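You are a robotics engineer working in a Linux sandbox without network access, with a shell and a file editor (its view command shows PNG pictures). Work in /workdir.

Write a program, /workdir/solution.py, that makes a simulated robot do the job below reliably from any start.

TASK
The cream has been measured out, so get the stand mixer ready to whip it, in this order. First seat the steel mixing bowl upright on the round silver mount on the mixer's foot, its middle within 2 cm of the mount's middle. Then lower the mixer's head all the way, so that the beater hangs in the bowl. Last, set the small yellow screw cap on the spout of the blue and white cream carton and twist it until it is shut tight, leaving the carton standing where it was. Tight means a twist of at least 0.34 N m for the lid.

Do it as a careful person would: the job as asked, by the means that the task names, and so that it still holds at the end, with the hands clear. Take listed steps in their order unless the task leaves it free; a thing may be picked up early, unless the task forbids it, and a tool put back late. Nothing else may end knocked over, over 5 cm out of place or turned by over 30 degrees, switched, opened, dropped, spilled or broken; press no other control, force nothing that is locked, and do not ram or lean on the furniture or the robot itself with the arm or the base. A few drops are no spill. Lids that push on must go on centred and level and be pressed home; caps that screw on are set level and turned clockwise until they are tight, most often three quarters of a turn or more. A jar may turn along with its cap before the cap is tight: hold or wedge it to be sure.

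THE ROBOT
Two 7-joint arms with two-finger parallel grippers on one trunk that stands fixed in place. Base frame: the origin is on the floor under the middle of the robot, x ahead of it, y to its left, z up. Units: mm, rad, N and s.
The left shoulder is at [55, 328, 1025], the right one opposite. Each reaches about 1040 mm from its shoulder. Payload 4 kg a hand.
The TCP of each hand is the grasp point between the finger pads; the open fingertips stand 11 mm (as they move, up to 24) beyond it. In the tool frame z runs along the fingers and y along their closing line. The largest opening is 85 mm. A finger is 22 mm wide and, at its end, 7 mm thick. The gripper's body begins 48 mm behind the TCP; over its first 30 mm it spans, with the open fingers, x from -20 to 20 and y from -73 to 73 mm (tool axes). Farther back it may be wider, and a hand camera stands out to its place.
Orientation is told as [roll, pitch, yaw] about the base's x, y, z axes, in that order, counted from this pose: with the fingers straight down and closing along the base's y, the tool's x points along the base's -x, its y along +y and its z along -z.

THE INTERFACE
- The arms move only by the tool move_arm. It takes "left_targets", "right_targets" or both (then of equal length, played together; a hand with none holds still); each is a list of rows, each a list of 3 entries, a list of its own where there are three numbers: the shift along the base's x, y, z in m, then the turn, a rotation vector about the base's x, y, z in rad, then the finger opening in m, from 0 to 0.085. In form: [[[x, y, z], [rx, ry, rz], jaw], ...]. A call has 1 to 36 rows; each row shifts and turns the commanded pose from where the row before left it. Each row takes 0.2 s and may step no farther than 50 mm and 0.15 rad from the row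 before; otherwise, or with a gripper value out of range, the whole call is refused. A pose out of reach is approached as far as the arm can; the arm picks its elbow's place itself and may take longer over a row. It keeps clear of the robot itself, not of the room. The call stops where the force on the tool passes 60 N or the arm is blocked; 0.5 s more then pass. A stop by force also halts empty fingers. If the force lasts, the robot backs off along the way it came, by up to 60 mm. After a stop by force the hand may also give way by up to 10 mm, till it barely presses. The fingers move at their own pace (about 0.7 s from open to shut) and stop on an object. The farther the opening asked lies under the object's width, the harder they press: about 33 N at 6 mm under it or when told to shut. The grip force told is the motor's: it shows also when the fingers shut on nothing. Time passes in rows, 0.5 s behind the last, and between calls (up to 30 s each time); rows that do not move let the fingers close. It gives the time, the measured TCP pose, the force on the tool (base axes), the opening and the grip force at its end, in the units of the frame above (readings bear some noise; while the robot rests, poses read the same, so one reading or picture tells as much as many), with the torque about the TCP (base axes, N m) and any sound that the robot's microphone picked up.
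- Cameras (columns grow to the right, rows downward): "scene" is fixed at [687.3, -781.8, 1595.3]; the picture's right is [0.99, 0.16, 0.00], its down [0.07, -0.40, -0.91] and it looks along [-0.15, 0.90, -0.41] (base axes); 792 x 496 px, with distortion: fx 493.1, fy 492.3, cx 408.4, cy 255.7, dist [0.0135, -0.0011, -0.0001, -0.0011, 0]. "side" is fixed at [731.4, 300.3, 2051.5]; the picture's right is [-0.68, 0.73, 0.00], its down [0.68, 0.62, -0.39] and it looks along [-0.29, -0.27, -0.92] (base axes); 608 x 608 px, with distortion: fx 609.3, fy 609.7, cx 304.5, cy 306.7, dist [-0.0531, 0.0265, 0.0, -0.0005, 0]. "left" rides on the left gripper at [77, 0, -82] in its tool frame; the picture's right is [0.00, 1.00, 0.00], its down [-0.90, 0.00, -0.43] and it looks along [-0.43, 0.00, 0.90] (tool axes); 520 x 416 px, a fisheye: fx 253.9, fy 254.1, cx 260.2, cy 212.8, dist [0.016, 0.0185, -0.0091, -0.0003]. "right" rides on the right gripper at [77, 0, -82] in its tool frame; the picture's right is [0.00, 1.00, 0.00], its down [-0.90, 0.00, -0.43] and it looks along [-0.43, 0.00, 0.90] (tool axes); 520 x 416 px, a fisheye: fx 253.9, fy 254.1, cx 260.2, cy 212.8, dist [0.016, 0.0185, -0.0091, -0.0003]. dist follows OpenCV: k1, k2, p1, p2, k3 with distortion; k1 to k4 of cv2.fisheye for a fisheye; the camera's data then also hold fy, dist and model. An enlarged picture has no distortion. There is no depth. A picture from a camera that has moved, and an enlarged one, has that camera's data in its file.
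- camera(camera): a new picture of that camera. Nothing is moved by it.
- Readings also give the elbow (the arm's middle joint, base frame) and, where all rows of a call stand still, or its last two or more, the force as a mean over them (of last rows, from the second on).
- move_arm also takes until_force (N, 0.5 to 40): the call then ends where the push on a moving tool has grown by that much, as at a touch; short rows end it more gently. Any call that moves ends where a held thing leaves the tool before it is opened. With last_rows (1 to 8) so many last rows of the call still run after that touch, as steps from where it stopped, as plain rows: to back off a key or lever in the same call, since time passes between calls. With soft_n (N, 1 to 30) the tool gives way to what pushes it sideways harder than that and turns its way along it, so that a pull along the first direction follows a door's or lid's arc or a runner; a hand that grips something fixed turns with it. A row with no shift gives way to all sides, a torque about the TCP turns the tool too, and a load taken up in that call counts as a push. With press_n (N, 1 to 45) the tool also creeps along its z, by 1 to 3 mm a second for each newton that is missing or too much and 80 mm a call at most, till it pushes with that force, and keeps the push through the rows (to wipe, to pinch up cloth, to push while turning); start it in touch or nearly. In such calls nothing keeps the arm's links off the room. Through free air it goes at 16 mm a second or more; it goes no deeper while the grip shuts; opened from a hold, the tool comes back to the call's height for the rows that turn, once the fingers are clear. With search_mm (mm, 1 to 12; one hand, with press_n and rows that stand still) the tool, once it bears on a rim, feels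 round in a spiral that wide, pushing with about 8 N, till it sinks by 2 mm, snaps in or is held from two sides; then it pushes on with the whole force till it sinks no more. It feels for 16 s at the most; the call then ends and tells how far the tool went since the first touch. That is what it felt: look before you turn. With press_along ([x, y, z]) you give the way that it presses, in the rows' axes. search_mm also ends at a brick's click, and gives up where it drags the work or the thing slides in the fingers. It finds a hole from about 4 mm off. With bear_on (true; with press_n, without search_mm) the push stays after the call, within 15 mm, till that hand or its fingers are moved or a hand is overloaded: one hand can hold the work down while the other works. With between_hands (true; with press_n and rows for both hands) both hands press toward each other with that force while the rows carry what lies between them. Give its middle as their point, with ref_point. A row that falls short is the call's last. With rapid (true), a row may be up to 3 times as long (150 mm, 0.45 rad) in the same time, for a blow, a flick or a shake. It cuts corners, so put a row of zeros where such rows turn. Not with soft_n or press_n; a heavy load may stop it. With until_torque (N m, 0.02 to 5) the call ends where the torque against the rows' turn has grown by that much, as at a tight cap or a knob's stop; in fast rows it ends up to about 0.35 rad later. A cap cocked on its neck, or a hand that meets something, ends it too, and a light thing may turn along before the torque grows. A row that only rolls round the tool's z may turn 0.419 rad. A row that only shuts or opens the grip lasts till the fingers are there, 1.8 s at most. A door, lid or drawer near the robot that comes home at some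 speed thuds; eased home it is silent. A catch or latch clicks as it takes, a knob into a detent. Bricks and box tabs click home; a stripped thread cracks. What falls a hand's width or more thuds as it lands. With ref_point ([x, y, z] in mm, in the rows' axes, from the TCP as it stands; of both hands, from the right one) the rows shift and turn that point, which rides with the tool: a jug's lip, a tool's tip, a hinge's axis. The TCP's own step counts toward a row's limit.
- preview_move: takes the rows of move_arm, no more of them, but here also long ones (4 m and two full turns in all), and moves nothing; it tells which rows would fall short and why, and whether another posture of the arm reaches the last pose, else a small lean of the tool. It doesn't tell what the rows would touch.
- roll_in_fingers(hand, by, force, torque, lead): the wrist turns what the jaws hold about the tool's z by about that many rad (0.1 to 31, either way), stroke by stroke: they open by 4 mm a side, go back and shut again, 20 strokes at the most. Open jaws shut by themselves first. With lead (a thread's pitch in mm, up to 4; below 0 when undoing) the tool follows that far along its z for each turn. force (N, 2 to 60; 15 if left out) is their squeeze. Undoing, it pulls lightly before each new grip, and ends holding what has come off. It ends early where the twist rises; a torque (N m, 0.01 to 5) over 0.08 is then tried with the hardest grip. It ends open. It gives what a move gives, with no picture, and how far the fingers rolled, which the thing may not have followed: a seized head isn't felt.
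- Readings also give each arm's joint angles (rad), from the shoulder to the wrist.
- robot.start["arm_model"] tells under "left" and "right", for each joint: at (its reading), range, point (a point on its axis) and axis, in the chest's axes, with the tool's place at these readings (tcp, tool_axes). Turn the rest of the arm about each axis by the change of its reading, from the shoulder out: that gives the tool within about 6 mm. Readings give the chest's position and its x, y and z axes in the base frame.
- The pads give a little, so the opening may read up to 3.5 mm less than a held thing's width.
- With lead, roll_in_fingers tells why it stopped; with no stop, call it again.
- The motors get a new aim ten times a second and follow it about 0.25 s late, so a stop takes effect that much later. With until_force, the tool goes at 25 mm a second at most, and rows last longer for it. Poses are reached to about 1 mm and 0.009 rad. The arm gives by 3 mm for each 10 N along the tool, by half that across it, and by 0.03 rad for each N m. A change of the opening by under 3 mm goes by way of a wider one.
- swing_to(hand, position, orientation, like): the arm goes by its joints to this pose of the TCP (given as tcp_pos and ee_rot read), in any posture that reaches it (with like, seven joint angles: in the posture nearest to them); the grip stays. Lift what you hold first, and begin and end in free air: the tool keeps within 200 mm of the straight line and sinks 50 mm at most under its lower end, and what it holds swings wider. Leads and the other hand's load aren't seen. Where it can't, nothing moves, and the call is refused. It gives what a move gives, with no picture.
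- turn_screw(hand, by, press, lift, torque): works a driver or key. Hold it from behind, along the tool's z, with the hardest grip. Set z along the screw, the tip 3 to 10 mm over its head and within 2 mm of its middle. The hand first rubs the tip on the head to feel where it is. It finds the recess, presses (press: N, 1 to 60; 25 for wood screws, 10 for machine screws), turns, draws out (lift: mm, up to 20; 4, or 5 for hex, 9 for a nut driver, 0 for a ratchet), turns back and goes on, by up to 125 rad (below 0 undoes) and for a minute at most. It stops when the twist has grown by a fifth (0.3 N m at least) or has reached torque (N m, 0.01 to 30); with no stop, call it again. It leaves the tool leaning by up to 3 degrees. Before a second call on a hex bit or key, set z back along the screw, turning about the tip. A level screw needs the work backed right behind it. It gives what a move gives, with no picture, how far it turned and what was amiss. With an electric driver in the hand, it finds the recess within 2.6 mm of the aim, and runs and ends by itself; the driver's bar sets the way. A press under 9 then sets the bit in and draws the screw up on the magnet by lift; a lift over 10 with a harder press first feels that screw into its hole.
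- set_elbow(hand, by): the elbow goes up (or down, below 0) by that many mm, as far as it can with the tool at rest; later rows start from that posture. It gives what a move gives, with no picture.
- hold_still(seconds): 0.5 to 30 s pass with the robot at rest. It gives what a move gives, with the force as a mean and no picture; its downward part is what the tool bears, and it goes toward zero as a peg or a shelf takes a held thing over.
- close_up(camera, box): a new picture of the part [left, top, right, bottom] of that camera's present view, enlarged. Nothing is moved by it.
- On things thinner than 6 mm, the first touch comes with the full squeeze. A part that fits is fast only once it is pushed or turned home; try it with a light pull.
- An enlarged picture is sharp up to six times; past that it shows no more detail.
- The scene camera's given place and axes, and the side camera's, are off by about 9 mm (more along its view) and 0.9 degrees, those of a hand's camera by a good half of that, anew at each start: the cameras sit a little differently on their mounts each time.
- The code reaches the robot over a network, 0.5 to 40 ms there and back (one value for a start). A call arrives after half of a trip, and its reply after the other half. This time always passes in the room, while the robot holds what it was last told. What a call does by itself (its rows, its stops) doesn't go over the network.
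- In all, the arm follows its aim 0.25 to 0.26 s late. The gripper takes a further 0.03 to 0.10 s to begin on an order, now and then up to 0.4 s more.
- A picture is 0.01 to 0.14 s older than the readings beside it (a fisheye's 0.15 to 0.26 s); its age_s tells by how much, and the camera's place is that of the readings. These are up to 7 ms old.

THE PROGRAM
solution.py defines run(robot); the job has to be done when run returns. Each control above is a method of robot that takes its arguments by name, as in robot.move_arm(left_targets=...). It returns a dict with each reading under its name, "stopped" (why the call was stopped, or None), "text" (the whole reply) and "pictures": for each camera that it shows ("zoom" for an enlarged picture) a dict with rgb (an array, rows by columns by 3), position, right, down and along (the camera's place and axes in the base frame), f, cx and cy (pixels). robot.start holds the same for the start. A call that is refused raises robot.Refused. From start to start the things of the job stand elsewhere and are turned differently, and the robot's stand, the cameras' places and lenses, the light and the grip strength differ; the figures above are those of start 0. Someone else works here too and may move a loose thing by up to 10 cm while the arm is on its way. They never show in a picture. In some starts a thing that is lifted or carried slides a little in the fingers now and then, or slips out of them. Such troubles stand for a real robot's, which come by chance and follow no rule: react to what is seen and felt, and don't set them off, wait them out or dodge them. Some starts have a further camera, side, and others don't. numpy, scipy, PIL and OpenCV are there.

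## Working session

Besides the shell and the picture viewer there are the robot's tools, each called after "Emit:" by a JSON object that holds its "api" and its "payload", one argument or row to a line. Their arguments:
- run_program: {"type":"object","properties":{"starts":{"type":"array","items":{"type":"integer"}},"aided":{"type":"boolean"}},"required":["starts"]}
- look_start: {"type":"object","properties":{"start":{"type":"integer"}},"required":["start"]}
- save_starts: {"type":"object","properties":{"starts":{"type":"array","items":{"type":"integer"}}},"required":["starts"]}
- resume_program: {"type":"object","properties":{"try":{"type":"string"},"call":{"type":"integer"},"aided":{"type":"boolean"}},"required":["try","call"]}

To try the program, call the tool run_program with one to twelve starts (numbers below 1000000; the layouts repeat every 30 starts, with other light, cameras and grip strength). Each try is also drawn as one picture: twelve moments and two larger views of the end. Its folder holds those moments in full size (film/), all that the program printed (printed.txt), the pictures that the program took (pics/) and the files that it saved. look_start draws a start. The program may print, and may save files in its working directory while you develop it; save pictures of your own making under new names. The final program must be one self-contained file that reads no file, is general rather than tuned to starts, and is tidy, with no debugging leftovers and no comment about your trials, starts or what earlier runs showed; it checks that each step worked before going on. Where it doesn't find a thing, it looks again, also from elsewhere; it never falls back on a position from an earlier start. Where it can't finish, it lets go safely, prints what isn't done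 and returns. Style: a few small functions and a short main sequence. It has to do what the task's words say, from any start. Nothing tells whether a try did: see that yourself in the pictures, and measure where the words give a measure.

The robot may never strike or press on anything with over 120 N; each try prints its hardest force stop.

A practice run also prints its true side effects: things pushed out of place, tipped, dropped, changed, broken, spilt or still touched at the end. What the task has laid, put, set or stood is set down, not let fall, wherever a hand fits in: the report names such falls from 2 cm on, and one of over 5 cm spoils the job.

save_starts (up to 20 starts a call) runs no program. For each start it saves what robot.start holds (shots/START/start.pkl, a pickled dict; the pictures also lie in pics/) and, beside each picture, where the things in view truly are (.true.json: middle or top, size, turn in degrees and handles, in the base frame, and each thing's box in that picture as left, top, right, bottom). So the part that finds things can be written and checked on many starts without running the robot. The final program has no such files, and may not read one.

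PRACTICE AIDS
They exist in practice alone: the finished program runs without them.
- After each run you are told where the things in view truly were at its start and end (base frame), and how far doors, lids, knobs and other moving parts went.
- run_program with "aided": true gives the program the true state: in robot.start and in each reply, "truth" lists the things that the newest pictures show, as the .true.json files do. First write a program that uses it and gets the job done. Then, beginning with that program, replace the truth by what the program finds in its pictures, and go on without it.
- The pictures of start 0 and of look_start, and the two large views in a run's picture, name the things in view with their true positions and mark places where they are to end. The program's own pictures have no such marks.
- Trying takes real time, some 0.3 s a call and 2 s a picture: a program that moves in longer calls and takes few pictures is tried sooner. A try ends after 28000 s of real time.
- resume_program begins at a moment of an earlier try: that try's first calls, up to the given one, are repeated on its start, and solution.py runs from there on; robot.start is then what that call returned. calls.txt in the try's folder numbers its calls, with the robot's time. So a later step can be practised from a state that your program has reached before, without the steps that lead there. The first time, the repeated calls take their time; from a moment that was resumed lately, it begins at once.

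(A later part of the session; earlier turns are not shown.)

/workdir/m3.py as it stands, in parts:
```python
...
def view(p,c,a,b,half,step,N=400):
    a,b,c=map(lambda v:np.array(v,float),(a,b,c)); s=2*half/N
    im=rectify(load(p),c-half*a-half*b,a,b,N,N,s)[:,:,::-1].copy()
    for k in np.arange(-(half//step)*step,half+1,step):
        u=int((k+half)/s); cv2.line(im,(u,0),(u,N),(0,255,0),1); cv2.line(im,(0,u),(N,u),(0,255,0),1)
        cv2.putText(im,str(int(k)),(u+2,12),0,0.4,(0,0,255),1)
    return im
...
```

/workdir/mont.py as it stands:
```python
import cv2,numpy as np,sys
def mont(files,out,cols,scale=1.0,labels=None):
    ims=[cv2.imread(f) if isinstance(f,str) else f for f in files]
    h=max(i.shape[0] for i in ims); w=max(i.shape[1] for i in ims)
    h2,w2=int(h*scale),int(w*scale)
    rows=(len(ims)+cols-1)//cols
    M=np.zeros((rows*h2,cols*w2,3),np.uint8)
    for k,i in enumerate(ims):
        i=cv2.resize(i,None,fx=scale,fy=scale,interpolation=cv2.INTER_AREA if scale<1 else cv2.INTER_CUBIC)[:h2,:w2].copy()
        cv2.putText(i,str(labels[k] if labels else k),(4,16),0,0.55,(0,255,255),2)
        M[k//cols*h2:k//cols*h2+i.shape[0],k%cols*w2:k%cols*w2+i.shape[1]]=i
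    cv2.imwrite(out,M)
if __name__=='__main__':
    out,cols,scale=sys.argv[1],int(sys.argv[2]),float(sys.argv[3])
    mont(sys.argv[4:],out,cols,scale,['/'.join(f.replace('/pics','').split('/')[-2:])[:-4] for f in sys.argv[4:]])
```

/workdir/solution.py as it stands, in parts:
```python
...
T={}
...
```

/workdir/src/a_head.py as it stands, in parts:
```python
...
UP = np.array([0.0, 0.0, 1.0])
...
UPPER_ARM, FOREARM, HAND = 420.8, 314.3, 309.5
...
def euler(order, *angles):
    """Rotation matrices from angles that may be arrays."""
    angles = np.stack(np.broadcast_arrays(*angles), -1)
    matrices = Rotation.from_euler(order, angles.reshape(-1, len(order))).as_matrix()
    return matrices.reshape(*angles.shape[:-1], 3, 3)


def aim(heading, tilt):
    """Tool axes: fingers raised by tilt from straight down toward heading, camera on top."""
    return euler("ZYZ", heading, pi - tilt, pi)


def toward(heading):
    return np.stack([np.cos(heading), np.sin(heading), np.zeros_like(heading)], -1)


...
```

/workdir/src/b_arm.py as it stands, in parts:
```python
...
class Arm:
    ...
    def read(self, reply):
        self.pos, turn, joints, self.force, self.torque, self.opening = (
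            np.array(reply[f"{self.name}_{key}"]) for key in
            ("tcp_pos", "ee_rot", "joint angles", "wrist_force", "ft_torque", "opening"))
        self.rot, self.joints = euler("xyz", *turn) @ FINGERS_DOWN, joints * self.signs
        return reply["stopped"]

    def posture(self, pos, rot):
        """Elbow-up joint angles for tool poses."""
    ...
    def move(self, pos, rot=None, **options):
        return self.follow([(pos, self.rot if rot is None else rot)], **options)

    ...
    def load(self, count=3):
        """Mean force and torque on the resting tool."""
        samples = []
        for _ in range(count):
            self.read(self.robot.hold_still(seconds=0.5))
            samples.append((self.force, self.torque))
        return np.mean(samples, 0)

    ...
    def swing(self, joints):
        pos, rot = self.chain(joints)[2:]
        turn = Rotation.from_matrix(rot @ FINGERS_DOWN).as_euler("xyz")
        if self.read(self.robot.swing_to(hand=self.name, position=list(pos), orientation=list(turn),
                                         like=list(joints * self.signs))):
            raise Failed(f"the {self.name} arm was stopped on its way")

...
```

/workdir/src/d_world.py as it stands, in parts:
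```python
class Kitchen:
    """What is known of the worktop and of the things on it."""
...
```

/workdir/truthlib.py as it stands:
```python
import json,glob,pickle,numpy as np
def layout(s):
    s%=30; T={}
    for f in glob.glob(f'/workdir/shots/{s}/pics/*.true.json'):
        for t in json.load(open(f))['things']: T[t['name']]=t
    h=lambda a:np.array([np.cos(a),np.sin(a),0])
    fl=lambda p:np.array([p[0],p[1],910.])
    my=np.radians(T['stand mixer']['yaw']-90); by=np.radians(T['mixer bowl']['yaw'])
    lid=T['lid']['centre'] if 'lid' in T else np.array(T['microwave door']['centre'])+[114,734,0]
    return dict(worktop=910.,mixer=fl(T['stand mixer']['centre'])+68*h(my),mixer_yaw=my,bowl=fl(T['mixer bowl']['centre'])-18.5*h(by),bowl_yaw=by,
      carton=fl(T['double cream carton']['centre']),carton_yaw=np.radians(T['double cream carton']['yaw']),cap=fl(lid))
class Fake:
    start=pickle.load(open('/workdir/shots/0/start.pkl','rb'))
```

```bash
cd /workdir && ls runs/003_start2/pics | head -40; grep -n close_up runs/00*/calls.txt | head -8; for f in $(ls runs/00*/pics/*zoom*.json | grep -v true | head -4); do cat $f; echo; python -c "import cv2;print(cv2.imread('${f%.json}.png').shape)"; done; cat dev/e1.py | head -60
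```

```text
000_left.json
000_left.png
000_right.json
000_right.png
000_scene.json
000_scene.png
000_side.json
000_side.png
001_zoom.json
001_zoom.png
002_zoom.json
002_zoom.png
003_zoom.json
003_zoom.png
004_zoom.json
004_zoom.png
005_zoom.json
005_zoom.png
006_zoom.json
006_zoom.png
007_zoom.json
007_zoom.png
008_zoom.json
008_zoom.png
014_left.json
014_left.png
015_right.json
015_right.png
016_scene.json
016_scene.png
runs/003_start2/calls.txt:1:1 0.1 s close_up
runs/003_start2/calls.txt:2:2 0.1 s close_up
runs/003_start2/calls.txt:3:3 0.1 s close_up
runs/003_start2/calls.txt:4:4 0.1 s close_up
runs/003_start2/calls.txt:5:5 0.1 s close_up
runs/003_start2/calls.txt:6:6 0.1 s close_up
runs/003_start2/calls.txt:7:7 0.1 s close_up
runs/003_start2/calls.txt:8:8 0.1 s close_up
{"position": [569.9, 827.2, 1425.9], "right": [-0.9999, 0.0125, 0.0], "down": [0.0026, 0.2095, -0.9778], "along": [-0.0122, -0.9777, -0.2095], "f": 1293.1, "cx": 639.6, "cy": 312.9, "age_s": 0.08}
(498, 792, 3)
{"position": [569.9, 827.2, 1425.9], "right": [-0.9999, 0.0125, 0.0], "down": [0.0026, 0.2095, -0.9778], "along": [-0.0122, -0.9777, -0.2095], "f": 1847.4, "cx": 532.3, "cy": 411.7, "age_s": 0.09}
(498, 792, 3)
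{"position": [569.9, 827.2, 1425.9], "right": [-0.9999, 0.0125, 0.0], "down": [0.0026, 0.2095, -0.9778], "along": [-0.0122, -0.9777, -0.2095], "f": 1522.5, "cx": 610.1, "cy": -71.3, "age_s": 0.11}
(498, 792, 3)
{"position": [569.9, 827.2, 1425.9], "right": [-0.9999, 0.0125, 0.0], "down": [0.0026, 0.2095, -0.9778], "along": [-0.0122, -0.9777, -0.2095], "f": 2357.4, "cx": 1021.0, "cy": -585.7, "age_s": 0.12}
(498, 792, 3)
def rim_frame(beta,tilt):
    out=heading(beta); tang=np.cross(UP,out)
    return frame(tang*np.sin(tilt)-UP*np.cos(tilt),tang)
def run(robot):
    L,R=Arm(robot,'left'),Arm(robot,'right')
    bowl=np.array(T['mixer bowl']['centre']); mx=T['stand mixer']; fwd=heading(np.radians(mx['yaw']-90))
    mount=np.array(mx['centre'])+68*fwd; mount[2]=954
    for a in (L,R):
        a.move(a.pos+[-80,0,30])
        a.swing([330,330*a.side,1200],frame([.3,0,-1],[1,0,0]))
    beta=np.radians(250); G=rim_frame(beta,np.radians(35))
    p=bowl+heading(beta)*98; p[2]=1060-18
    R.move(p+UP*80,G,jaw=35)
    R.move(p,G,step=10,until_force=8)
    R.grip(35)
    R.grip(0,5)
    zoom(robot,'scene',bowl+UP*80,200); print(T['mixer bowl'])
    R.move(p+UP*20,G,step=5,still=3)
    zoom(robot,'scene',bowl+UP*80,200); print(T['mixer bowl'])
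    R.move(p+UP*70,G,step=10,still=3)
    zoom(robot,'scene',bowl+UP*80,200); print(T['mixer bowl'])
    off=R.pos-T['mixer bowl']['centre']; q=mount+off; q[2]=R.pos[2]
    R.move(q,G,step=15,still=3)
    zoom(robot,'scene',mount+UP*160,220); print(T['mixer bowl'])
    zoom(robot,'side',mount+UP*160,220)
    robot.camera(camera='right')
    R.move(q-UP*40,G,step=3,until_force=4)
    R.grip(0,3)
    zoom(robot,'scene',mount+UP*160,220); print(T['mixer bowl'])
    R.grip(25,3)
    R.move(R.pos-G[:,2]*30+UP*30,G,step=10)
    R.move(R.pos+fwd*150+[0,-60,20],G)
    zoom(robot,'scene',mount+UP*160,220); print(T['mixer bowl'])
    # head
    hd=T['stand mixer head']; bar=np.array(hd['handles'][0]); piv=np.array(hd['pivot']); ax=np.cross(UP,fwd)
    z=turn(ax,-np.radians(20))@turn(UP,np.radians(20))@-fwd; nrm=turn(ax,-np.radians(20))@UP
    H=frame(z,np.cross(z,nrm))
    R.grip(45)
    R.move(R.pos+[-60,-60,100])
    R.swing(bar-z*120,H)
    R.move(bar-z*10,H,step=10,until_force=8)
    zoom(robot,'scene',bar,200); robot.camera(camera='right')
    R.grip(22)
    for a in (8,16,24,32,40,47,51):
        b=piv+turn(ax,np.radians(a))@(bar-piv); H2=turn(ax,np.radians(a*.3))@H
        R.move(b-H2[:,2]*10,H2,step=8,still=3)
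        zoom(robot,'scene',b,200); print(T['stand mixer head']['now'])
    R.move(R.pos-UP*20,step=3,until_force=12)
    R.grip(22)
    zoom(robot,'scene',b,200); print(T['stand mixer head']['now'])
    R.grip(45)
    R.move(R.pos-R.R[:,2]*100)
    zoom(robot,'scene',mount+UP*160,220); print(T['stand mixer head']['now'])
```

```bash
cd /workdir && cat > dev/e5.py <<'EOF'
def pix(p,X):
    c=(np.asarray(X,float)-p['position'])@np.array([p['right'],p['down'],p['along']]).T
    r=np.hypot(c[0],c[1]); th=np.arctan2(r,c[2]); k=p['dist']; t2=min(th,1.3)**2
    s=th*(1+t2*(k[0]+t2*(k[1]+t2*(k[2]+t2*k[3]))))/r
    return p['cx']+p['f']*c[0]*s,p['cy']+p['fy']*c[1]*s
def run(robot):
    k=Kitchen(robot); T={}
    for t in robot.start['truth']: T[t['name']]=t
    for a in k.arms: a.move(a.pos+[-90,0,60],step=25,rest=0)
    for b,h,t in ((60,-40,.6),(50,15,.5),(-60,-15,.75)):
        for a in k.arms:
            rot=aim(a.side*radians(h),t); pos=a.shoulder+150*toward(a.side*radians(b))+600*UP+HAND*rot[:,2]
            a.swing(a.posture(pos,rot))
            r=robot.camera(camera=a.name); p=r['pictures'][a.name]; p0=a.pos; a.read(r)
            print(r['clock'],a.name,np.round(p0-pos,1),np.round(a.pos-pos,1),np.round(a.joints-a.posture(pos,rot),2))
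            for x in r['truth']: T[x['name']]=x
            robot.close_up(camera=a.name,box=[110,10,410,250])
            for n,size,dz in (('lid',50,0),('double cream carton',70,55),('stand mixer',250,-70),('mixer bowl',170,75)):
                if n not in T: continue
                X=np.array(T[n]['centre'])+dz*UP; u,v=pix(p,X); s=max(size/norm(X-p['position'])*p['f'],35)
                if 40<u<480 and 10<v<300 and X[1]*a.side>-150:
                    robot.close_up(camera=a.name,box=[int(max(0,u-1.25*s)),int(max(0,v-s)),int(min(520,u+1.25*s)),int(min(416,v+s))])
EOF
cat src/a_head.py src/b_arm.py src/d_world.py dev/e5.py > solution.py
```

```text
(no output)
```

Emit:
{"api": "run_program", "payload": {
  "starts": [1,11],
  "aided": true
}}

```text
start 1: the program crashed; ended at 9 s after 4 calls; force stops 0; side effects: none; picture: runs/008_start1/film.png
truly, at the start (base frame, mm): mixer bowl middle [557.0, 171.0, 985.0], turned 135.0 degrees; stand mixer middle [508.0, 465.0, 1022.0], turned -45.0 degrees; stand mixer head middle [576.0, 534.0, 1272.0], turned to 50.0 degrees (shut 0.0, open 50.0); double cream carton middle [179.0, 573.0, 976.0], turned -53.0 degrees; stand mixer beater middle [456.0, 413.0, 1234.0], turned to 0.0 degrees (shut 0.0, open 180.0); stand mixer speed dial middle [662.0, 517.0, 1216.0], turned to 0.0 degrees (shut 0.0, open 120.0); lid middle [375.0, 643.0, 915.0], turned 135.0 degrees
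truly, at the end (base frame, mm): mixer bowl middle [557.0, 171.0, 985.0], turned 135.0 degrees; stand mixer middle [508.0, 465.0, 1022.0], turned -45.0 degrees; stand mixer head middle [576.0, 534.0, 1272.0], turned to 50.0 degrees (shut 0.0, open 50.0); double cream carton middle [179.0, 573.0, 976.0], turned -53.0 degrees; stand mixer beater middle [456.0, 413.0, 1234.0], turned to 0.0 degrees (shut 0.0, open 180.0)
truly, parts that move: stand mixer head turns from 0 (shut) to 50 (open) degrees: 50 at the start, 50 to 50 on the way, 50 at the end; stand mixer beater turns from 0 (shut) to 180 (open) degrees: 0 at the start, 0 to 0 on the way, 0 at the end; stand mixer speed dial turns from 0 (shut) to 120 (open) degrees: 0 at the start, 0 to 0 on the way, 0 at the end
Traceback (most recent call last):
  File "solution.py", line 296, in run
    r=robot.camera(camera=a.name); p=r['pictures'][a.name]; p0=a.pos; a.read(r)
                                                                      ~~~~~~^^^
  File "solution.py", line 105, in read
    self.pos, turn, joints, self.force, self.torque, self.opening = (
    ^^^^^^^^^^^^^^^^^^^^^^^^^^^^^^^^^^^^^^^^^^^^^^^^^^^^^^^^^^^^^
  File "solution.py", line 106, in <genexpr>
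    np.array(reply[f"{self.name}_{key}"]) for key in
             ~~~~~^^^^^^^^^^^^^^^^^^^^^^
KeyError: 'left_tcp_pos'

start 11: the program crashed; ended at 14 s after 4 calls; force stops 0; side effects: none; picture: runs/008_start11/film.png
truly, at the start (base frame, mm): mixer bowl middle [465.0, -323.0, 985.0], turned 90.0 degrees; stand mixer middle [756.0, -30.0, 1022.0], turned -90.0 degrees; stand mixer head middle [852.0, -29.0, 1272.0], turned to 49.9 degrees (shut 0.0, open 50.0); double cream carton middle [611.0, 155.0, 976.0], turned 11.0 degrees; microwave door middle [556.0, -594.0, 1061.0], turned to 0.0 degrees (shut 0.0, open 100.0); lid middle [670.0, 140.0, 915.0], turned 90.0 degrees; stand mixer beater middle [682.0, -31.0, 1234.0], turned to 0.0 degrees (shut 0.0, open 180.0)
truly, at the end (base frame, mm): mixer bowl middle [465.0, -323.0, 985.0], turned 90.0 degrees; stand mixer middle [756.0, -30.0, 1022.0], turned -90.0 degrees; stand mixer head middle [852.0, -29.0, 1272.0], turned to 49.9 degrees (shut 0.0, open 50.0); double cream carton middle [611.0, 155.0, 976.0], turned 11.0 degrees; microwave door middle [556.0, -594.0, 1061.0], turned to 0.0 degrees (shut 0.0, open 100.0)
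truly, parts that move: stand mixer head turns from 0 (shut) to 50 (open) degrees: 49.9 at the start, 49.9 to 49.9 on the way, 49.9 at the end; microwave door turns from 0 (shut) to 100 (open) degrees: 0 at the start, 0 to 0 on the way, 0 at the end; stand mixer beater turns from 0 (shut) to 180 (open) degrees: 0 at the start, 0 to 0 on the way, 0 at the end
Traceback (most recent call last):
  File "solution.py", line 296, in run
    r=robot.camera(camera=a.name); p=r['pictures'][a.name]; p0=a.pos; a.read(r)
                                                                      ~~~~~~^^^
  File "solution.py", line 105, in read
    self.pos, turn, joints, self.force, self.torque, self.opening = (
    ^^^^^^^^^^^^^^^^^^^^^^^^^^^^^^^^^^^^^^^^^^^^^^^^^^^^^^^^^^^^^
  File "solution.py", line 106, in <genexpr>
    np.array(reply[f"{self.name}_{key}"]) for key in
             ~~~~~^^^^^^^^^^^^^^^^^^^^^^
KeyError: 'left_tcp_pos'
```

```bash
cd /workdir && sed -i 's/p0=a.pos; a.read(r)/p0=a.pos; r2=robot.hold_still(seconds=.5); a.read(r2)/; s/print(r\[.clock.\]/print(r2["clock"]/' dev/e5.py && cat src/a_head.py src/b_arm.py src/d_world.py dev/e5.py > solution.py
```

```text
(no output)
```

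Emit:
{"api": "run_program", "payload": {
  "starts": [1,11],
  "aided": true
}}

```text
start 1: the program ran to its end; ended at 37 s after 34 calls; force stops 0; side effects: none; picture: runs/009_start1/film.png
truly, at the start (base frame, mm): mixer bowl middle [557.0, 171.0, 985.0], turned 135.0 degrees; stand mixer middle [508.0, 465.0, 1022.0], turned -45.0 degrees; stand mixer head middle [576.0, 534.0, 1272.0], turned to 50.0 degrees (shut 0.0, open 50.0); double cream carton middle [179.0, 573.0, 976.0], turned -53.0 degrees; stand mixer beater middle [456.0, 413.0, 1234.0], turned to 0.0 degrees (shut 0.0, open 180.0); stand mixer speed dial middle [662.0, 517.0, 1216.0], turned to 0.0 degrees (shut 0.0, open 120.0); lid middle [375.0, 643.0, 915.0], turned 135.0 degrees
truly, at the end (base frame, mm): mixer bowl middle [557.0, 171.0, 985.0], turned 135.0 degrees; stand mixer middle [508.0, 465.0, 1022.0], turned -45.0 degrees; stand mixer head middle [576.0, 534.0, 1272.0], turned to 50.0 degrees (shut 0.0, open 50.0); double cream carton middle [179.0, 573.0, 976.0], turned -53.0 degrees; stand mixer beater middle [456.0, 413.0, 1234.0], turned to 0.0 degrees (shut 0.0, open 180.0)
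truly, parts that move: stand mixer head turns from 0 (shut) to 50 (open) degrees: 50 at the start, 50 to 50 on the way, 50 at the end; stand mixer beater turns from 0 (shut) to 180 (open) degrees: 0 at the start, 0 to 0 on the way, 0 at the end; stand mixer speed dial turns from 0 (shut) to 120 (open) degrees: 0 at the start, 0 to 0 on the way, 0 at the end
9.9 left [-0.1  0.3  0.1] [-0.4  0.1  0.2] [-0.69 -0.04  0.34  0.01  0.19 -0.14 -0.21]
16.9 right [0.3 0.2 0.2] [0.2 0.2 0.1] [ 0.68 -0.04 -0.33  0.01 -0.18 -0.14  0.21]
20.4 left [-0.   0.4 -0.2] [-0.  -0.1 -0.1] [ 0.02 -0.    0.    0.   -0.01  0.    0.01]
23.9 right [-0.1 -0.3  0.3] [-0.2  0.1  0.4] [-0.01 -0.    0.   -0.    0.    0.   -0.01]
30.4 left [0.  0.1 0.2] [ 0.3  0.1 -0.1] [ 0.07  0.   -0.03 -0.   -0.02 -0.01  0.02]
36.9 right [-0.3 -0.   0.5] [-0.2 -0.3  0.5] [-0.07  0.    0.03 -0.01  0.03 -0.   -0.03]

start 11: the program ran to its end; ended at 47 s after 43 calls; force stops 0; side effects: none; picture: runs/009_start11/film.png
truly, at the start (base frame, mm): mixer bowl middle [465.0, -323.0, 985.0], turned 90.0 degrees; stand mixer middle [756.0, -30.0, 1022.0], turned -90.0 degrees; stand mixer head middle [852.0, -29.0, 1272.0], turned to 49.9 degrees (shut 0.0, open 50.0); double cream carton middle [611.0, 155.0, 976.0], turned 11.0 degrees; microwave door middle [556.0, -594.0, 1061.0], turned to 0.0 degrees (shut 0.0, open 100.0); lid middle [670.0, 140.0, 915.0], turned 90.0 degrees; stand mixer beater middle [682.0, -31.0, 1234.0], turned to 0.0 degrees (shut 0.0, open 180.0)
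truly, at the end (base frame, mm): mixer bowl middle [465.0, -323.0, 985.0], turned 90.0 degrees; stand mixer middle [756.0, -30.0, 1022.0], turned -90.0 degrees; stand mixer head middle [852.0, -29.0, 1272.0], turned to 49.9 degrees (shut 0.0, open 50.0); double cream carton middle [611.0, 155.0, 976.0], turned 11.0 degrees; stand mixer beater middle [682.0, -31.0, 1234.0], turned to 0.0 degrees (shut 0.0, open 180.0)
truly, parts that move: stand mixer head turns from 0 (shut) to 50 (open) degrees: 49.9 at the start, 49.9 to 49.9 on the way, 49.9 at the end; microwave door turns from 0 (shut) to 100 (open) degrees: 0 at the start, 0 to 0 on the way, 0 at the end; stand mixer beater turns from 0 (shut) to 180 (open) degrees: 0 at the start, 0 to 0 on the way, 0 at the end
15.2 left [ 0.2 -0.5 -0.1] [ 0.  -0.6 -0.1] [-0.68 -0.04  0.33  0.02  0.18 -0.15 -0.21]
27.2 right [0.2 0.3 0.1] [0.2 0.3 0.1] [ 0.69 -0.04 -0.34  0.01 -0.19 -0.14  0.22]
30.7 left [ 0.3  0.1 -0.1] [ 0.1 -0.4  0.1] [ 0.01  0.    0.   -0.   -0.01  0.    0.01]
34.2 right [-0.2 -0.6 -0.4] [-0.1 -0.2 -0.2] [-0.02 -0.    0.    0.    0.01  0.   -0.01]
40.7 left [ 0.  -0.5 -0.1] [ 0.1 -0.3 -0.1] [ 0.06  0.   -0.03 -0.   -0.03 -0.01  0.02]
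47.2 right [-0.4 -0.1  0.3] [-0.4 -0.3  0.2] [-0.08  0.    0.04 -0.01  0.03 -0.01 -0.03]
```

```bash
cd /workdir && ls runs/009_start11/pics/*.png | xargs -n1 basename | tr '\n' ' '; python mont.py my/a.png 3 0.9 $(ls runs/009_start11/pics/*_left.png | tail -3) $(ls runs/009_start11/pics/*_right.png | tail -3)
```

```text
000_left.png 000_right.png 000_scene.png 000_side.png 005_left.png 007_zoom.png 008_zoom.png 009_zoom.png 010_zoom.png 013_right.png 015_zoom.png 016_zoom.png 017_zoom.png 018_zoom.png 020_left.png 022_zoom.png 023_zoom.png 024_zoom.png 025_zoom.png 028_right.png 030_zoom.png 031_zoom.png 032_zoom.png 035_left.png 037_zoom.png 038_zoom.png 039_zoom.png 040_zoom.png 043_right.png 045_zoom.png 046_zoom.png 047_zoom.png 048_zoom.png 
```

View /workdir/my/a.png

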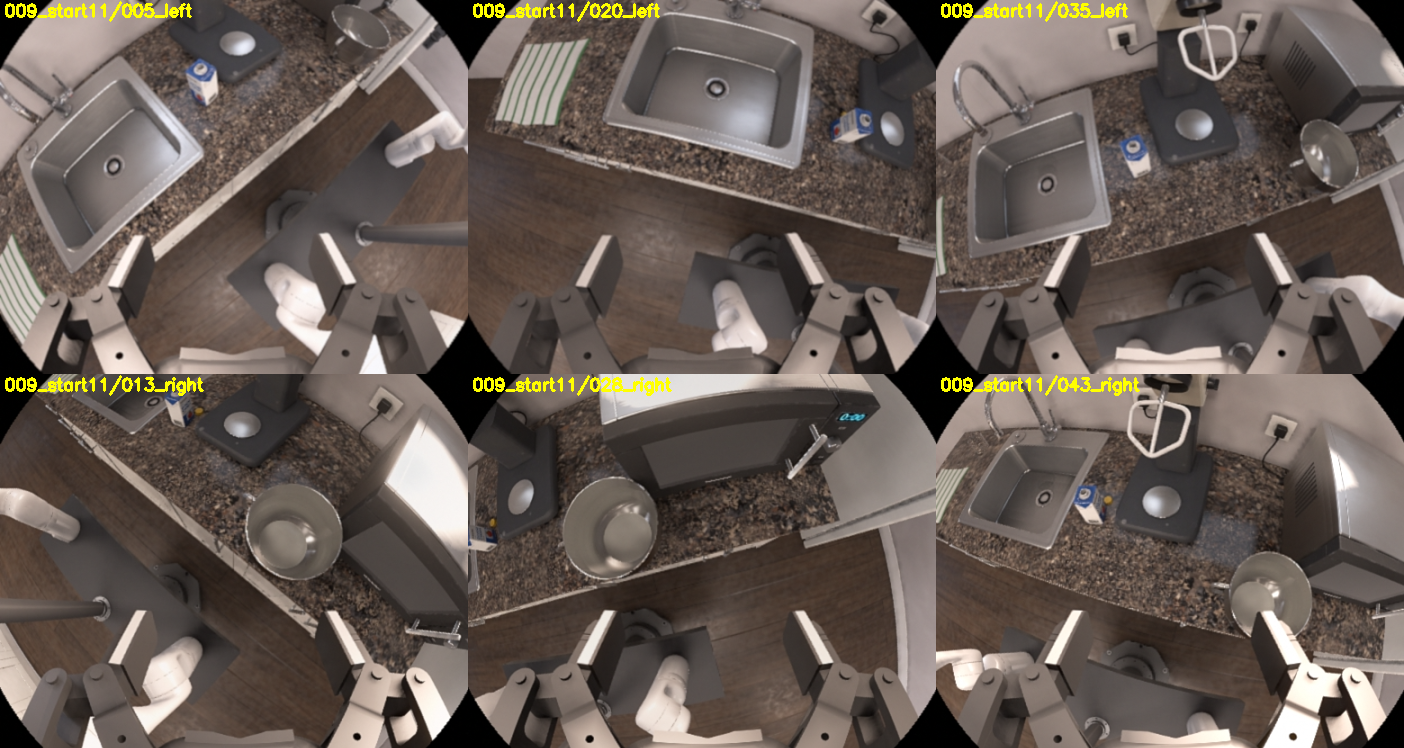

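```bash
cd /workdir && cd runs/009_start11/pics && python /workdir/mont.py /workdir/my/a.png 3 0.9 037_zoom.png 039_zoom.png 040_zoom.png 046_zoom.png 048_zoom.png 018_zoom.png; for f in 037 039 046; do cat ${f}_zoom.json; python -c "import cv2;print(cv2.imread('${f}_zoom.png').shape)"; done
```

```text
{"position": [339.9, 144.7, 1510.5], "right": [-0.2565, -0.9666, 0.0022], "down": [-0.9225, 0.2442, -0.2987], "along": [0.2882, -0.0787, -0.9543], "f": 299.4, "cx": 260.2, "cy": 410.6, "age_s": 0.238}(520, 520, 3)
{"position": [339.9, 144.7, 1510.5], "right": [-0.2565, -0.9666, 0.0022], "down": [-0.9225, 0.2442, -0.2987], "along": [0.2882, -0.0787, -0.9543], "f": 1402.5, "cx": 486.8, "cy": 546.2, "age_s": 0.245}(520, 520, 3)
{"position": [340.1, -146.4, 1510.7], "right": [0.256, -0.9666, 0.0025], "down": [-0.9229, -0.2453, -0.297], "along": [0.2877, 0.0737, -0.9549], "f": 1298.9, "cx": 650.0, "cy": 658.4, "age_s": 0.168}(520, 520, 3)
```

View /workdir/my/a.png

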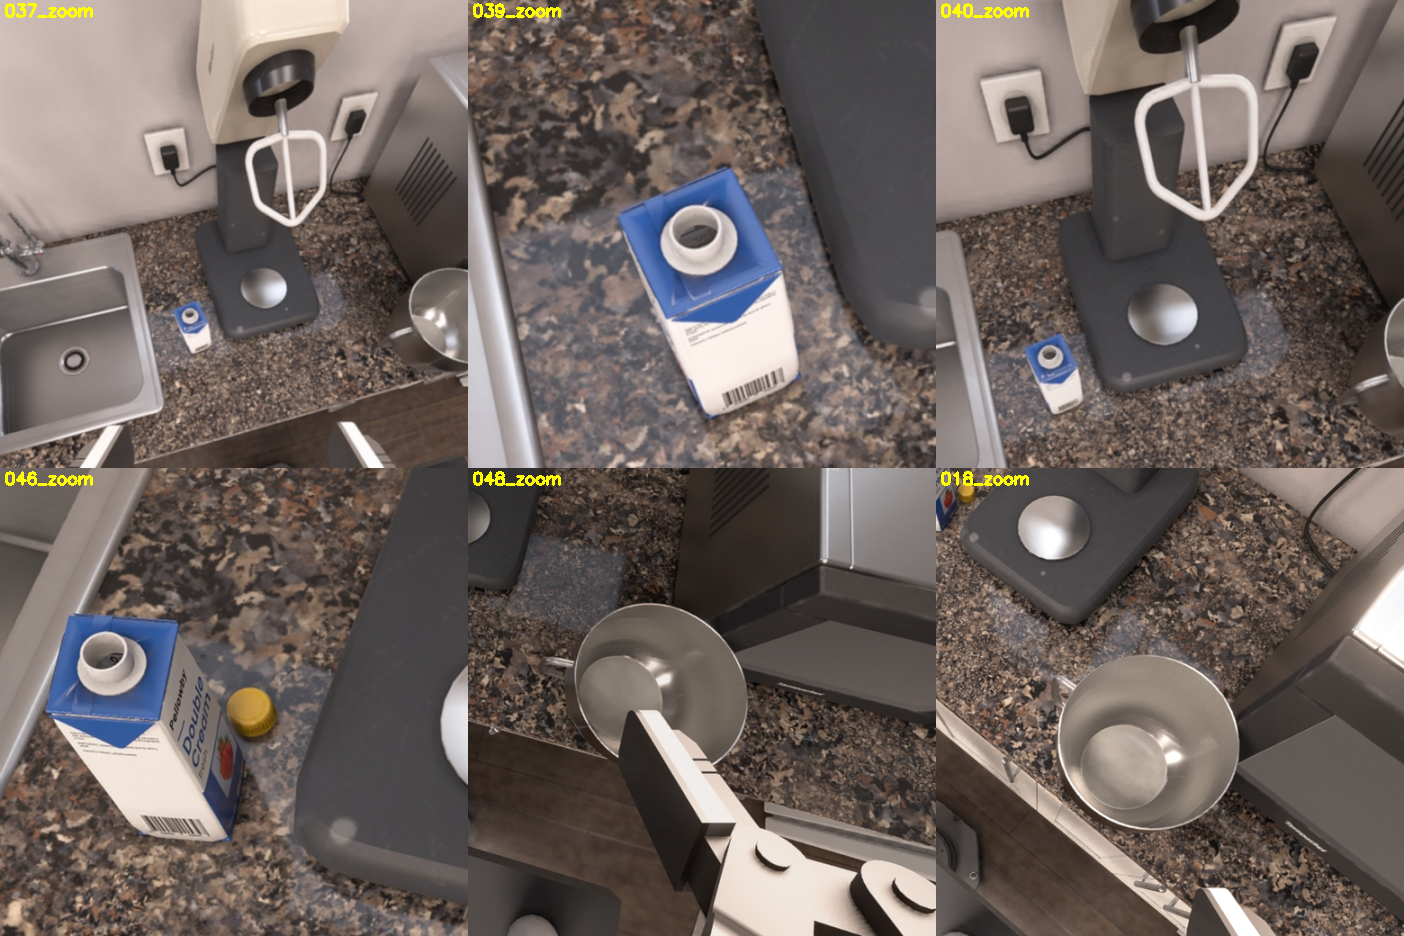

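```bash
cd /workdir && cat > dev/e5.py <<'EOF'
def pix(p,X):
    c=(np.asarray(X,float)-p['position'])@np.array([p['right'],p['down'],p['along']]).T
    r=np.hypot(c[0],c[1]); th=np.arctan2(r,c[2]); k=p['dist']; t2=min(th,1.3)**2
    s=th*(1+t2*(k[0]+t2*(k[1]+t2*(k[2]+t2*k[3]))))/r
    return p['cx']+p['f']*c[0]*s,p['cy']+p['fy']*c[1]*s
def run(robot):
    import pickle
    k=Kitchen(robot); T={}; out=[]
    for t in robot.start['truth']: T[t['name']]=t
    for a in k.arms: a.move(a.pos+[-90,0,60],step=25,rest=0,jaw=5)
    for n,(b,h,t) in enumerate(((60,10,.65),(30,-45,.85),(-60,-10,.75))):
        for a in k.arms:
            rot=aim(a.side*radians(h),t); pos=a.shoulder+150*toward(a.side*radians(b))+600*UP+HAND*rot[:,2]
            a.swing(a.posture(pos,rot))
            for u in (20,180,340):
                r=robot.close_up(camera=a.name,box=[u,60,u+160,250]); out.append((a.name,n,'mosaic',r['pictures']['zoom']))
                for x in r['truth']: T[x['name']]=x
            if n<2: continue
            p=robot.camera(camera=a.name)['pictures'][a.name]
            for nm,size,dz in (('lid',60,0),('double cream carton',70,55),('mixer bowl',170,75)):
                if nm not in T: continue
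                X=np.array(T[nm]['centre'])+dz*UP; u,v=pix(p,X); s=max(size/norm(X-p['position'])*p['f'],35)
                if 20<u<500 and 10<v<400:
                    r=robot.close_up(camera=a.name,box=[int(max(0,u-s)),int(max(0,v-s)),int(min(520,u+s)),int(min(416,v+s))]); out.append((a.name,n,nm,r['pictures']['zoom']))
    pickle.dump((out,T),open('survey.pkl','wb'))
EOF
cat src/a_head.py src/b_arm.py src/d_world.py dev/e5.py > solution.py; df -h /workdir | tail -1; du -sh runs
```

```text
/dev/vda        252G  1.7G   80G   3% /
118M	runs
```

Emit:
{"api": "run_program", "payload": {
  "starts": [31,41,3,13,46,52,24,88],
  "aided": true
}}

```text
start 31: the program ran to its end; ended at 33 s after 33 calls; force stops 0; side effects: none; picture: runs/010_start31/film.png
truly, at the start (base frame, mm): mixer bowl middle [557.0, 171.0, 985.0], turned 135.0 degrees; stand mixer middle [508.0, 465.0, 1022.0], turned -45.0 degrees; stand mixer head middle [576.0, 534.0, 1272.0], turned to 50.0 degrees (shut 0.0, open 50.0); double cream carton middle [179.0, 573.0, 976.0], turned -53.0 degrees; stand mixer beater middle [456.0, 413.0, 1234.0], turned to 0.0 degrees (shut 0.0, open 180.0); lid middle [375.0, 643.0, 915.0], turned 135.0 degrees
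truly, at the end (base frame, mm): mixer bowl middle [557.0, 171.0, 985.0], turned 135.0 degrees; stand mixer middle [508.0, 465.0, 1022.0], turned -45.0 degrees; stand mixer head middle [576.0, 534.0, 1272.0], turned to 50.0 degrees (shut 0.0, open 50.0); double cream carton middle [179.0, 573.0, 976.0], turned -53.0 degrees; stand mixer beater middle [456.0, 413.0, 1234.0], turned to 0.0 degrees (shut 0.0, open 180.0)
truly, parts that move: stand mixer head turns from 0 (shut) to 50 (open) degrees: 50 at the start, 50 to 50 on the way, 50 at the end; stand mixer beater turns from 0 (shut) to 180 (open) degrees: 0 at the start, 0 to 0 on the way, 0 at the end

start 41: the program ran to its end; ended at 39 s after 34 calls; force stops 0; side effects: none; picture: runs/010_start41/film.png
truly, at the start (base frame, mm): mixer bowl middle [465.0, -323.0, 985.0], turned 90.0 degrees; stand mixer middle [756.0, -30.0, 1022.0], turned -90.0 degrees; stand mixer head middle [852.0, -29.0, 1272.0], turned to 49.9 degrees (shut 0.0, open 50.0); double cream carton middle [611.0, 155.0, 976.0], turned 11.0 degrees; microwave door middle [556.0, -594.0, 1061.0], turned to 0.0 degrees (shut 0.0, open 100.0); lid middle [670.0, 140.0, 915.0], turned 90.0 degrees; stand mixer beater middle [682.0, -31.0, 1234.0], turned to 0.0 degrees (shut 0.0, open 180.0)
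truly, at the end (base frame, mm): mixer bowl middle [465.0, -323.0, 985.0], turned 90.0 degrees; stand mixer middle [756.0, -30.0, 1022.0], turned -90.0 degrees; stand mixer head middle [852.0, -29.0, 1272.0], turned to 49.9 degrees (shut 0.0, open 50.0); double cream carton middle [611.0, 155.0, 976.0], turned 11.0 degrees; stand mixer beater middle [682.0, -31.0, 1234.0], turned to 0.0 degrees (shut 0.0, open 180.0)
truly, parts that move: stand mixer head turns from 0 (shut) to 50 (open) degrees: 49.9 at the start, 49.9 to 49.9 on the way, 49.9 at the end; microwave door turns from 0 (shut) to 100 (open) degrees: 0 at the start, 0 to 0 on the way, 0 at the end; stand mixer beater turns from 0 (shut) to 180 (open) degrees: 0 at the start, 0 to 0 on the way, 0 at the end

start 3: the program ran to its end; ended at 38 s after 34 calls; force stops 0; side effects: none; picture: runs/010_start3/film.png
truly, at the start (base frame, mm): mixer bowl middle [503.0, -244.0, 985.0], turned 90.0 degrees; stand mixer middle [688.0, 20.0, 1022.0], turned -90.0 degrees; stand mixer head middle [784.0, 20.0, 1272.0], turned to 50.0 degrees (shut 0.0, open 50.0); double cream carton middle [461.0, 214.0, 976.0], turned -91.0 degrees; microwave door middle [606.0, -494.0, 1061.0], turned to 0.0 degrees (shut 0.0, open 100.0); stand mixer beater middle [614.0, 20.0, 1234.0], turned to 0.0 degrees (shut 0.0, open 180.0); lid middle [720.0, 240.0, 915.0], turned 90.0 degrees
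truly, at the end (base frame, mm): mixer bowl middle [503.0, -244.0, 985.0], turned 90.0 degrees; stand mixer middle [688.0, 20.0, 1022.0], turned -90.0 degrees; stand mixer head middle [784.0, 20.0, 1272.0], turned to 50.0 degrees (shut 0.0, open 50.0); double cream carton middle [461.0, 214.0, 976.0], turned -91.0 degrees; stand mixer beater middle [614.0, 20.0, 1234.0], turned to 0.0 degrees (shut 0.0, open 180.0)
truly, parts that move: stand mixer head turns from 0 (shut) to 50 (open) degrees: 50 at the start, 50 to 50 on the way, 50 at the end; microwave door turns from 0 (shut) to 100 (open) degrees: 0 at the start, 0 to 0 on the way, 0 at the end; stand mixer beater turns from 0 (shut) to 180 (open) degrees: 0 at the start, 0 to 0 on the way, 0 at the end

start 13: the program ran to its end; ended at 38 s after 32 calls; force stops 0; side effects: none; picture: runs/010_start13/film.png
truly, at the start (base frame, mm): mixer bowl middle [565.0, -223.0, 985.0], turned 90.0 degrees; stand mixer middle [738.0, 20.0, 1022.0], turned -90.0 degrees; stand mixer head middle [834.0, 20.0, 1272.0], turned to 50.0 degrees (shut 0.0, open 50.0); double cream carton middle [547.0, 318.0, 976.0], turned -13.0 degrees; microwave door middle [656.0, -494.0, 1061.0], turned to 0.0 degrees (shut 0.0, open 100.0); stand mixer beater middle [664.0, 20.0, 1234.0], turned to 0.0 degrees (shut 0.0, open 180.0)
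truly, at the end (base frame, mm): mixer bowl middle [565.0, -223.0, 985.0], turned 90.0 degrees; stand mixer middle [738.0, 20.0, 1022.0], turned -90.0 degrees; stand mixer head middle [834.0, 20.0, 1272.0], turned to 50.0 degrees (shut 0.0, open 50.0); double cream carton middle [547.0, 318.0, 976.0], turned -13.0 degrees; stand mixer beater middle [664.0, 20.0, 1234.0], turned to 0.0 degrees (shut 0.0, open 180.0)
truly, parts that move: stand mixer head turns from 0 (shut) to 50 (open) degrees: 50 at the start, 50 to 50 on the way, 50 at the end; microwave door turns from 0 (shut) to 100 (open) degrees: 0 at the start, 0 to 0 on the way, 0 at the end; stand mixer beater turns from 0 (shut) to 180 (open) degrees: 0 at the start, 0 to 0 on the way, 0 at the end

start 46: the program ran to its end; ended at 38 s after 34 calls; force stops 0; side effects: none; picture: runs/010_start46/film.png
truly, at the start (base frame, mm): mixer bowl middle [449.0, -290.0, 985.0], turned 90.0 degrees; stand mixer middle [738.0, -76.0, 1022.0], turned -17.0 degrees; stand mixer head middle [766.0, 16.0, 1272.0], turned to 49.9 degrees (shut 0.0, open 50.0); double cream carton middle [561.0, 223.0, 976.0], turned -111.0 degrees; microwave door middle [556.0, -544.0, 1061.0], turned to 0.0 degrees (shut 0.0, open 100.0); lid middle [670.0, 190.0, 915.0], turned 90.0 degrees; stand mixer beater middle [716.0, -147.0, 1234.0], turned to 0.0 degrees (shut 0.0, open 180.0)
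truly, at the end (base frame, mm): mixer bowl middle [449.0, -290.0, 985.0], turned 90.0 degrees; stand mixer middle [738.0, -76.0, 1022.0], turned -17.0 degrees; stand mixer head middle [766.0, 16.0, 1272.0], turned to 49.9 degrees (shut 0.0, open 50.0); double cream carton middle [561.0, 223.0, 976.0], turned -111.0 degrees; stand mixer beater middle [716.0, -147.0, 1234.0], turned to 0.0 degrees (shut 0.0, open 180.0)
truly, parts that move: stand mixer head turns from 0 (shut) to 50 (open) degrees: 49.9 at the start, 49.9 to 49.9 on the way, 49.9 at the end; microwave door turns from 0 (shut) to 100 (open) degrees: 0 at the start, 0 to 0 on the way, 0 at the end; stand mixer beater turns from 0 (shut) to 180 (open) degrees: 0 at the start, 0 to 0 on the way, 0 at the end

start 52: the program ran to its end; ended at 38 s after 34 calls; force stops 0; side effects: none; picture: runs/010_start52/film.png
truly, at the start (base frame, mm): mixer bowl middle [498.0, -300.0, 985.0], turned 90.0 degrees; stand mixer middle [688.0, -30.0, 1022.0], turned -90.0 degrees; stand mixer head middle [784.0, -30.0, 1272.0], turned to 50.0 degrees (shut 0.0, open 50.0); double cream carton middle [729.0, 255.0, 976.0], turned -90.0 degrees; microwave door middle [606.0, -544.0, 1061.0], turned to 0.0 degrees (shut 0.0, open 100.0); stand mixer beater middle [614.0, -30.0, 1234.0], turned to 0.0 degrees (shut 0.0, open 180.0); lid middle [720.0, 190.0, 915.0], turned 90.0 degrees
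truly, at the end (base frame, mm): mixer bowl middle [498.0, -300.0, 985.0], turned 90.0 degrees; stand mixer middle [688.0, -30.0, 1022.0], turned -90.0 degrees; stand mixer head middle [784.0, -30.0, 1272.0], turned to 50.0 degrees (shut 0.0, open 50.0); double cream carton middle [729.0, 255.0, 976.0], turned -90.0 degrees; stand mixer beater middle [614.0, -30.0, 1234.0], turned to 0.0 degrees (shut 0.0, open 180.0)
truly, parts that move: stand mixer head turns from 0 (shut) to 50 (open) degrees: 50 at the start, 50 to 50 on the way, 50 at the end; microwave door turns from 0 (shut) to 100 (open) degrees: 0 at the start, 0 to 0 on the way, 0 at the end; stand mixer beater turns from 0 (shut) to 180 (open) degrees: 0 at the start, 0 to 0 on the way, 0 at the end

start 24: the program ran to its end; ended at 38 s after 32 calls; force stops 0; side effects: none; picture: runs/010_start24/film.png
truly, at the start (base frame, mm): mixer bowl middle [565.0, -323.0, 985.0], turned 90.0 degrees; stand mixer middle [738.0, -80.0, 1022.0], turned -90.0 degrees; stand mixer head middle [834.0, -80.0, 1272.0], turned to 50.0 degrees (shut 0.0, open 50.0); double cream carton middle [825.0, 208.0, 976.0], turned -7.0 degrees; microwave door middle [656.0, -594.0, 1061.0], turned to 0.0 degrees (shut 0.0, open 100.0); stand mixer beater middle [664.0, -80.0, 1234.0], turned to 0.0 degrees (shut 0.0, open 180.0)
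truly, at the end (base frame, mm): mixer bowl middle [565.0, -323.0, 985.0], turned 90.0 degrees; stand mixer middle [738.0, -80.0, 1022.0], turned -90.0 degrees; stand mixer head middle [834.0, -80.0, 1272.0], turned to 50.0 degrees (shut 0.0, open 50.0); double cream carton middle [825.0, 208.0, 976.0], turned -7.0 degrees; stand mixer beater middle [664.0, -80.0, 1234.0], turned to 0.0 degrees (shut 0.0, open 180.0)
truly, parts that move: stand mixer head turns from 0 (shut) to 50 (open) degrees: 50 at the start, 50 to 50 on the way, 50 at the end; microwave door turns from 0 (shut) to 100 (open) degrees: 0 at the start, 0 to 0 on the way, 0 at the end; stand mixer beater turns from 0 (shut) to 180 (open) degrees: 0 at the start, 0 to 0 on the way, 0 at the end

start 88: the program ran to its end; ended at 38 s after 34 calls; force stops 0; side effects: none; picture: runs/010_start88/film.png
truly, at the start (base frame, mm): mixer bowl middle [465.0, -223.0, 985.0], turned 90.0 degrees; stand mixer middle [710.0, -33.0, 1022.0], turned 0.0 degrees; stand mixer head middle [710.0, 63.0, 1272.0], turned to 49.9 degrees (shut 0.0, open 50.0); double cream carton middle [463.0, 266.0, 976.0], turned -130.0 degrees; microwave door middle [556.0, -494.0, 1061.0], turned to 0.0 degrees (shut 0.0, open 100.0); lid middle [670.0, 240.0, 915.0], turned 90.0 degrees; stand mixer beater middle [710.0, -107.0, 1234.0], turned to 0.0 degrees (shut 0.0, open 180.0); microwave turntable middle [737.0, -502.0, 958.0], turned to 0.0 degrees (shut 0.0, open 90.0); microwave time dial middle [531.0, -738.0, 1067.0], turned to -0.0 degrees (shut 0.0, open 330.0); microwave stop button middle [540.0, -716.0, 959.0], slid to -0.0 (shut 0.0, open 2.0)
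truly, at the end (base frame, mm): mixer bowl middle [465.0, -223.0, 985.0], turned 90.0 degrees; stand mixer middle [710.0, -33.0, 1022.0], turned 0.0 degrees; stand mixer head middle [710.0, 63.0, 1272.0], turned to 49.9 degrees (shut 0.0, open 50.0); double cream carton middle [463.0, 266.0, 976.0], turned -130.0 degrees; stand mixer beater middle [710.0, -107.0, 1234.0], turned to 0.0 degrees (shut 0.0, open 180.0)
truly, parts that move: stand mixer head turns from 0 (shut) to 50 (open) degrees: 49.9 at the start, 49.9 to 49.9 on the way, 49.9 at the end; microwave door turns from 0 (shut) to 100 (open) degrees: 0 at the start, 0 to 0 on the way, 0 at the end; stand mixer beater turns from 0 (shut) to 180 (open) degrees: 0 at the start, 0 to 0 on the way, 0 at the end; microwave turntable turns from 0 (shut) to 90 (open) degrees: 0 at the start, 0 to 0 on the way, 0 at the end; microwave time dial turns from 0 (shut) to 330 (open) degrees: -0 at the start, -0 to -0 on the way, -0 at the end; microwave stop button slides from 0 (shut) to 2 (open) mm: -0 at the start, -0 to -0 on the way, -0 at the end
```

```bash
cd /workdir && cat > src/c_see.py <<'EOF'
# ---------------------------------------------------------------- seeing

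class View:
    """An enlarged picture from a hand camera."""

    def __init__(self, arm, picture):
        self.arm, self.rgb, self.pos = arm, picture["rgb"], picture["position"]
        self.axes = np.column_stack([picture[key] for key in ("right", "down", "along")])
        self.lens = np.array([[picture["f"], 0, picture["cx"]], [0, picture["f"], picture["cy"]], UP])

    def pose(self):
        """The camera's place and axes, corrected for the way it sits on its mount."""
        shift, turn = np.split(self.arm.camera_error, 2)
        return self.pos + self.axes @ shift, self.axes @ euler("xyz", *turn / 500)

    def homography(self, origin, scale=1.0):
        """Maps a level grid with that origin and cell size to pixels."""
        pos, axes = self.pose()
        return self.lens @ axes.T @ np.column_stack([*scale * np.eye(3)[:2], origin - pos])

    def ground(self, pixels, height):
        return cv2.perspectiveTransform(pixels[None], np.linalg.inv(self.homography(height * UP)))[0]


def shared_spots(views):
    """For pairs of views from different places, the pixels that show the same spot."""
    sift, matcher = cv2.SIFT_create(1200, contrastThreshold=0.02), cv2.BFMatcher()
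    spots = [(view, *sift.detectAndCompute(view.rgb, None)) for view in views]
    for (a, a_spots, a_codes), (b, b_spots, b_codes) in combinations(spots, 2):
        if norm(a.pos - b.pos) > 50 and min(len(a_spots), len(b_spots)) > 10:
            pixels = [(a_spots[m.queryIdx].pt, b_spots[m.trainIdx].pt)
                      for m, rival in matcher.knnMatch(a_codes, b_codes, 2)
                      if m.distance < 0.7 * rival.distance]
            if len(pixels) > 10:
                yield a, b, *np.swapaxes(pixels, 0, 1) - SIFT_BIAS


def calibrate(arms, views):
    """Fit the cameras' mounting errors so that the worktop's pattern agrees; returns its height."""
    def misfit(height):
        return np.concatenate([a.ground(p, height) - b.ground(q, height) for a, b, p, q in pairs])

    def residuals(values):
        arms[0].camera_error, arms[1].camera_error = values[1:7], values[7:]
        return np.r_[misfit(values[0])[fitting].ravel(), values[1:] / 4]

    pairs = list(shared_spots(views))
    height = max(range(600, 1100, 10), key=lambda z: np.sum(norm(misfit(z), axis=1) < 20))
    values = np.r_[height, np.zeros(12)]
    for tolerance in (40, 8, 2):
        fitting = norm(misfit(values[0]), axis=1) < tolerance
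        values = least_squares(residuals, values, loss="cauchy", f_scale=tolerance / 4).x
    print(fitting.sum(), misfit(values[0])[fitting].std().round(2), values.round(1))
    return values[0]


EOF
cat > tsee.py <<'EOF'
import sys,time,glob
from truthlib import *
SIFT_BIAS=0.25
exec(''.join(open(f'src/{n}.py').read() for n in ('a_head','b_arm','c_see','d_world')))
np.set_printoptions(precision=1,suppress=True,linewidth=200)
def data(d):
    k=Kitchen(Fake); out,T=pickle.load(open(d+'/survey.pkl','rb')); A=dict(zip(('left','right'),k.arms)); V=[]
    for a,n,kind,p in out:
        v=View(A[a],p); v.n,v.kind=n,kind; V.append(v)
    return k,V,layout(int(d.split('start')[1]))
if __name__=='__main__':
  for d in sorted(glob.glob('runs/010_*')):
    k,V,L=data(d); t=time.time(); print(d)
    calibrate(k.arms,V)
    for a in k.arms: a.camera_error=np.zeros(6)
    z=calibrate(k.arms,[v for v in V if v.kind=='mosaic'])
    pickle.dump((z,[a.camera_error for a in k.arms]),open(d+'/cal.pkl','wb')); print(round(time.time()-t))
EOF
python tsee.py
```

```text
runs/010_start13
8251 0.74 [909.4   1.8   7.3  -1.7  -1.9   0.8   2.9  -2.5   3.5  -1.3  -3.4   0.2   4. ]
6118 0.72 [910.4   1.3   6.5  -3.2  -2.1   1.    2.9  -2.7   2.5  -3.1  -3.7   0.5   3.8]
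15
runs/010_start24
7947 0.78 [911.5  -0.9  -2.   -9.3   4.1   4.9  -3.8  -3.7   2.1  -0.3   2.4  -2.6  -4.4]
6272 0.87 [913.9  -1.8  -2.9 -11.7   3.9   4.8  -4.1  -4.4   0.4  -2.6   1.9  -2.8  -4.7]
12
runs/010_start3
4731 0.73 [907.8   1.2   8.9   0.3  -0.   -2.5  -0.5  -5.5  11.9   7.7   5.4   1.3  -0.4]
2825 0.75 [910.3   0.7   7.4  -2.5  -0.3  -2.4  -0.5  -4.9  10.    4.9   4.9   1.1  -0.6]
12
runs/010_start31
6638 0.58 [906.7   0.7   7.7  13.5   1.3   4.2   0.8  -4.    0.6  15.1  -2.3  -1.7  -1.8]
4081 0.57 [908.4   0.6   7.4  11.6   1.6   4.1   1.2  -4.3   0.7  13.3  -1.8  -1.3  -1.7]
9
runs/010_start41
10650 0.44 [908.6   0.4  -0.2   5.8   0.4   0.7   3.8  -0.9   1.   10.5  -0.2  -0.4  -3.3]
7803 0.45 [908.1   0.4  -0.3   6.2   0.3   0.7   3.8  -0.7   1.2  11.1  -0.2  -0.5  -3.2]
11
runs/010_start46
8429 1.09 [910.5  -4.9   9.8  10.8  -1.4  -2.4  -2.2  -2.3   7.3  12.2  -4.4  -0.4  -0.5]
5977 1.15 [909.6  -5.2   9.2  11.5  -2.   -2.4  -2.3  -1.5   6.8  13.7  -4.9  -1.   -0.6]
12
runs/010_start52
8127 0.69 [909.   -3.2   3.2  -8.1  -4.5   4.    0.4   2.5   2.1   4.5  -2.5  -6.3   1.4]
6233 0.6 [908.3  -2.9   3.7  -7.3  -4.4   3.9   0.4   2.8   1.4   5.   -3.6  -6.4   1.6]
14
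runs/010_start88
7743 0.74 [902.8   2.9   3.6  18.2   3.8  -3.5  -3.   -1.7   8.3   7.1   0.    1.6   0.1]
5218 0.57 [901.4   3.    3.6  19.4   3.4  -3.5  -3.1  -1.5   4.4   8.7  -3.4   1.7  -0.1]
13
```

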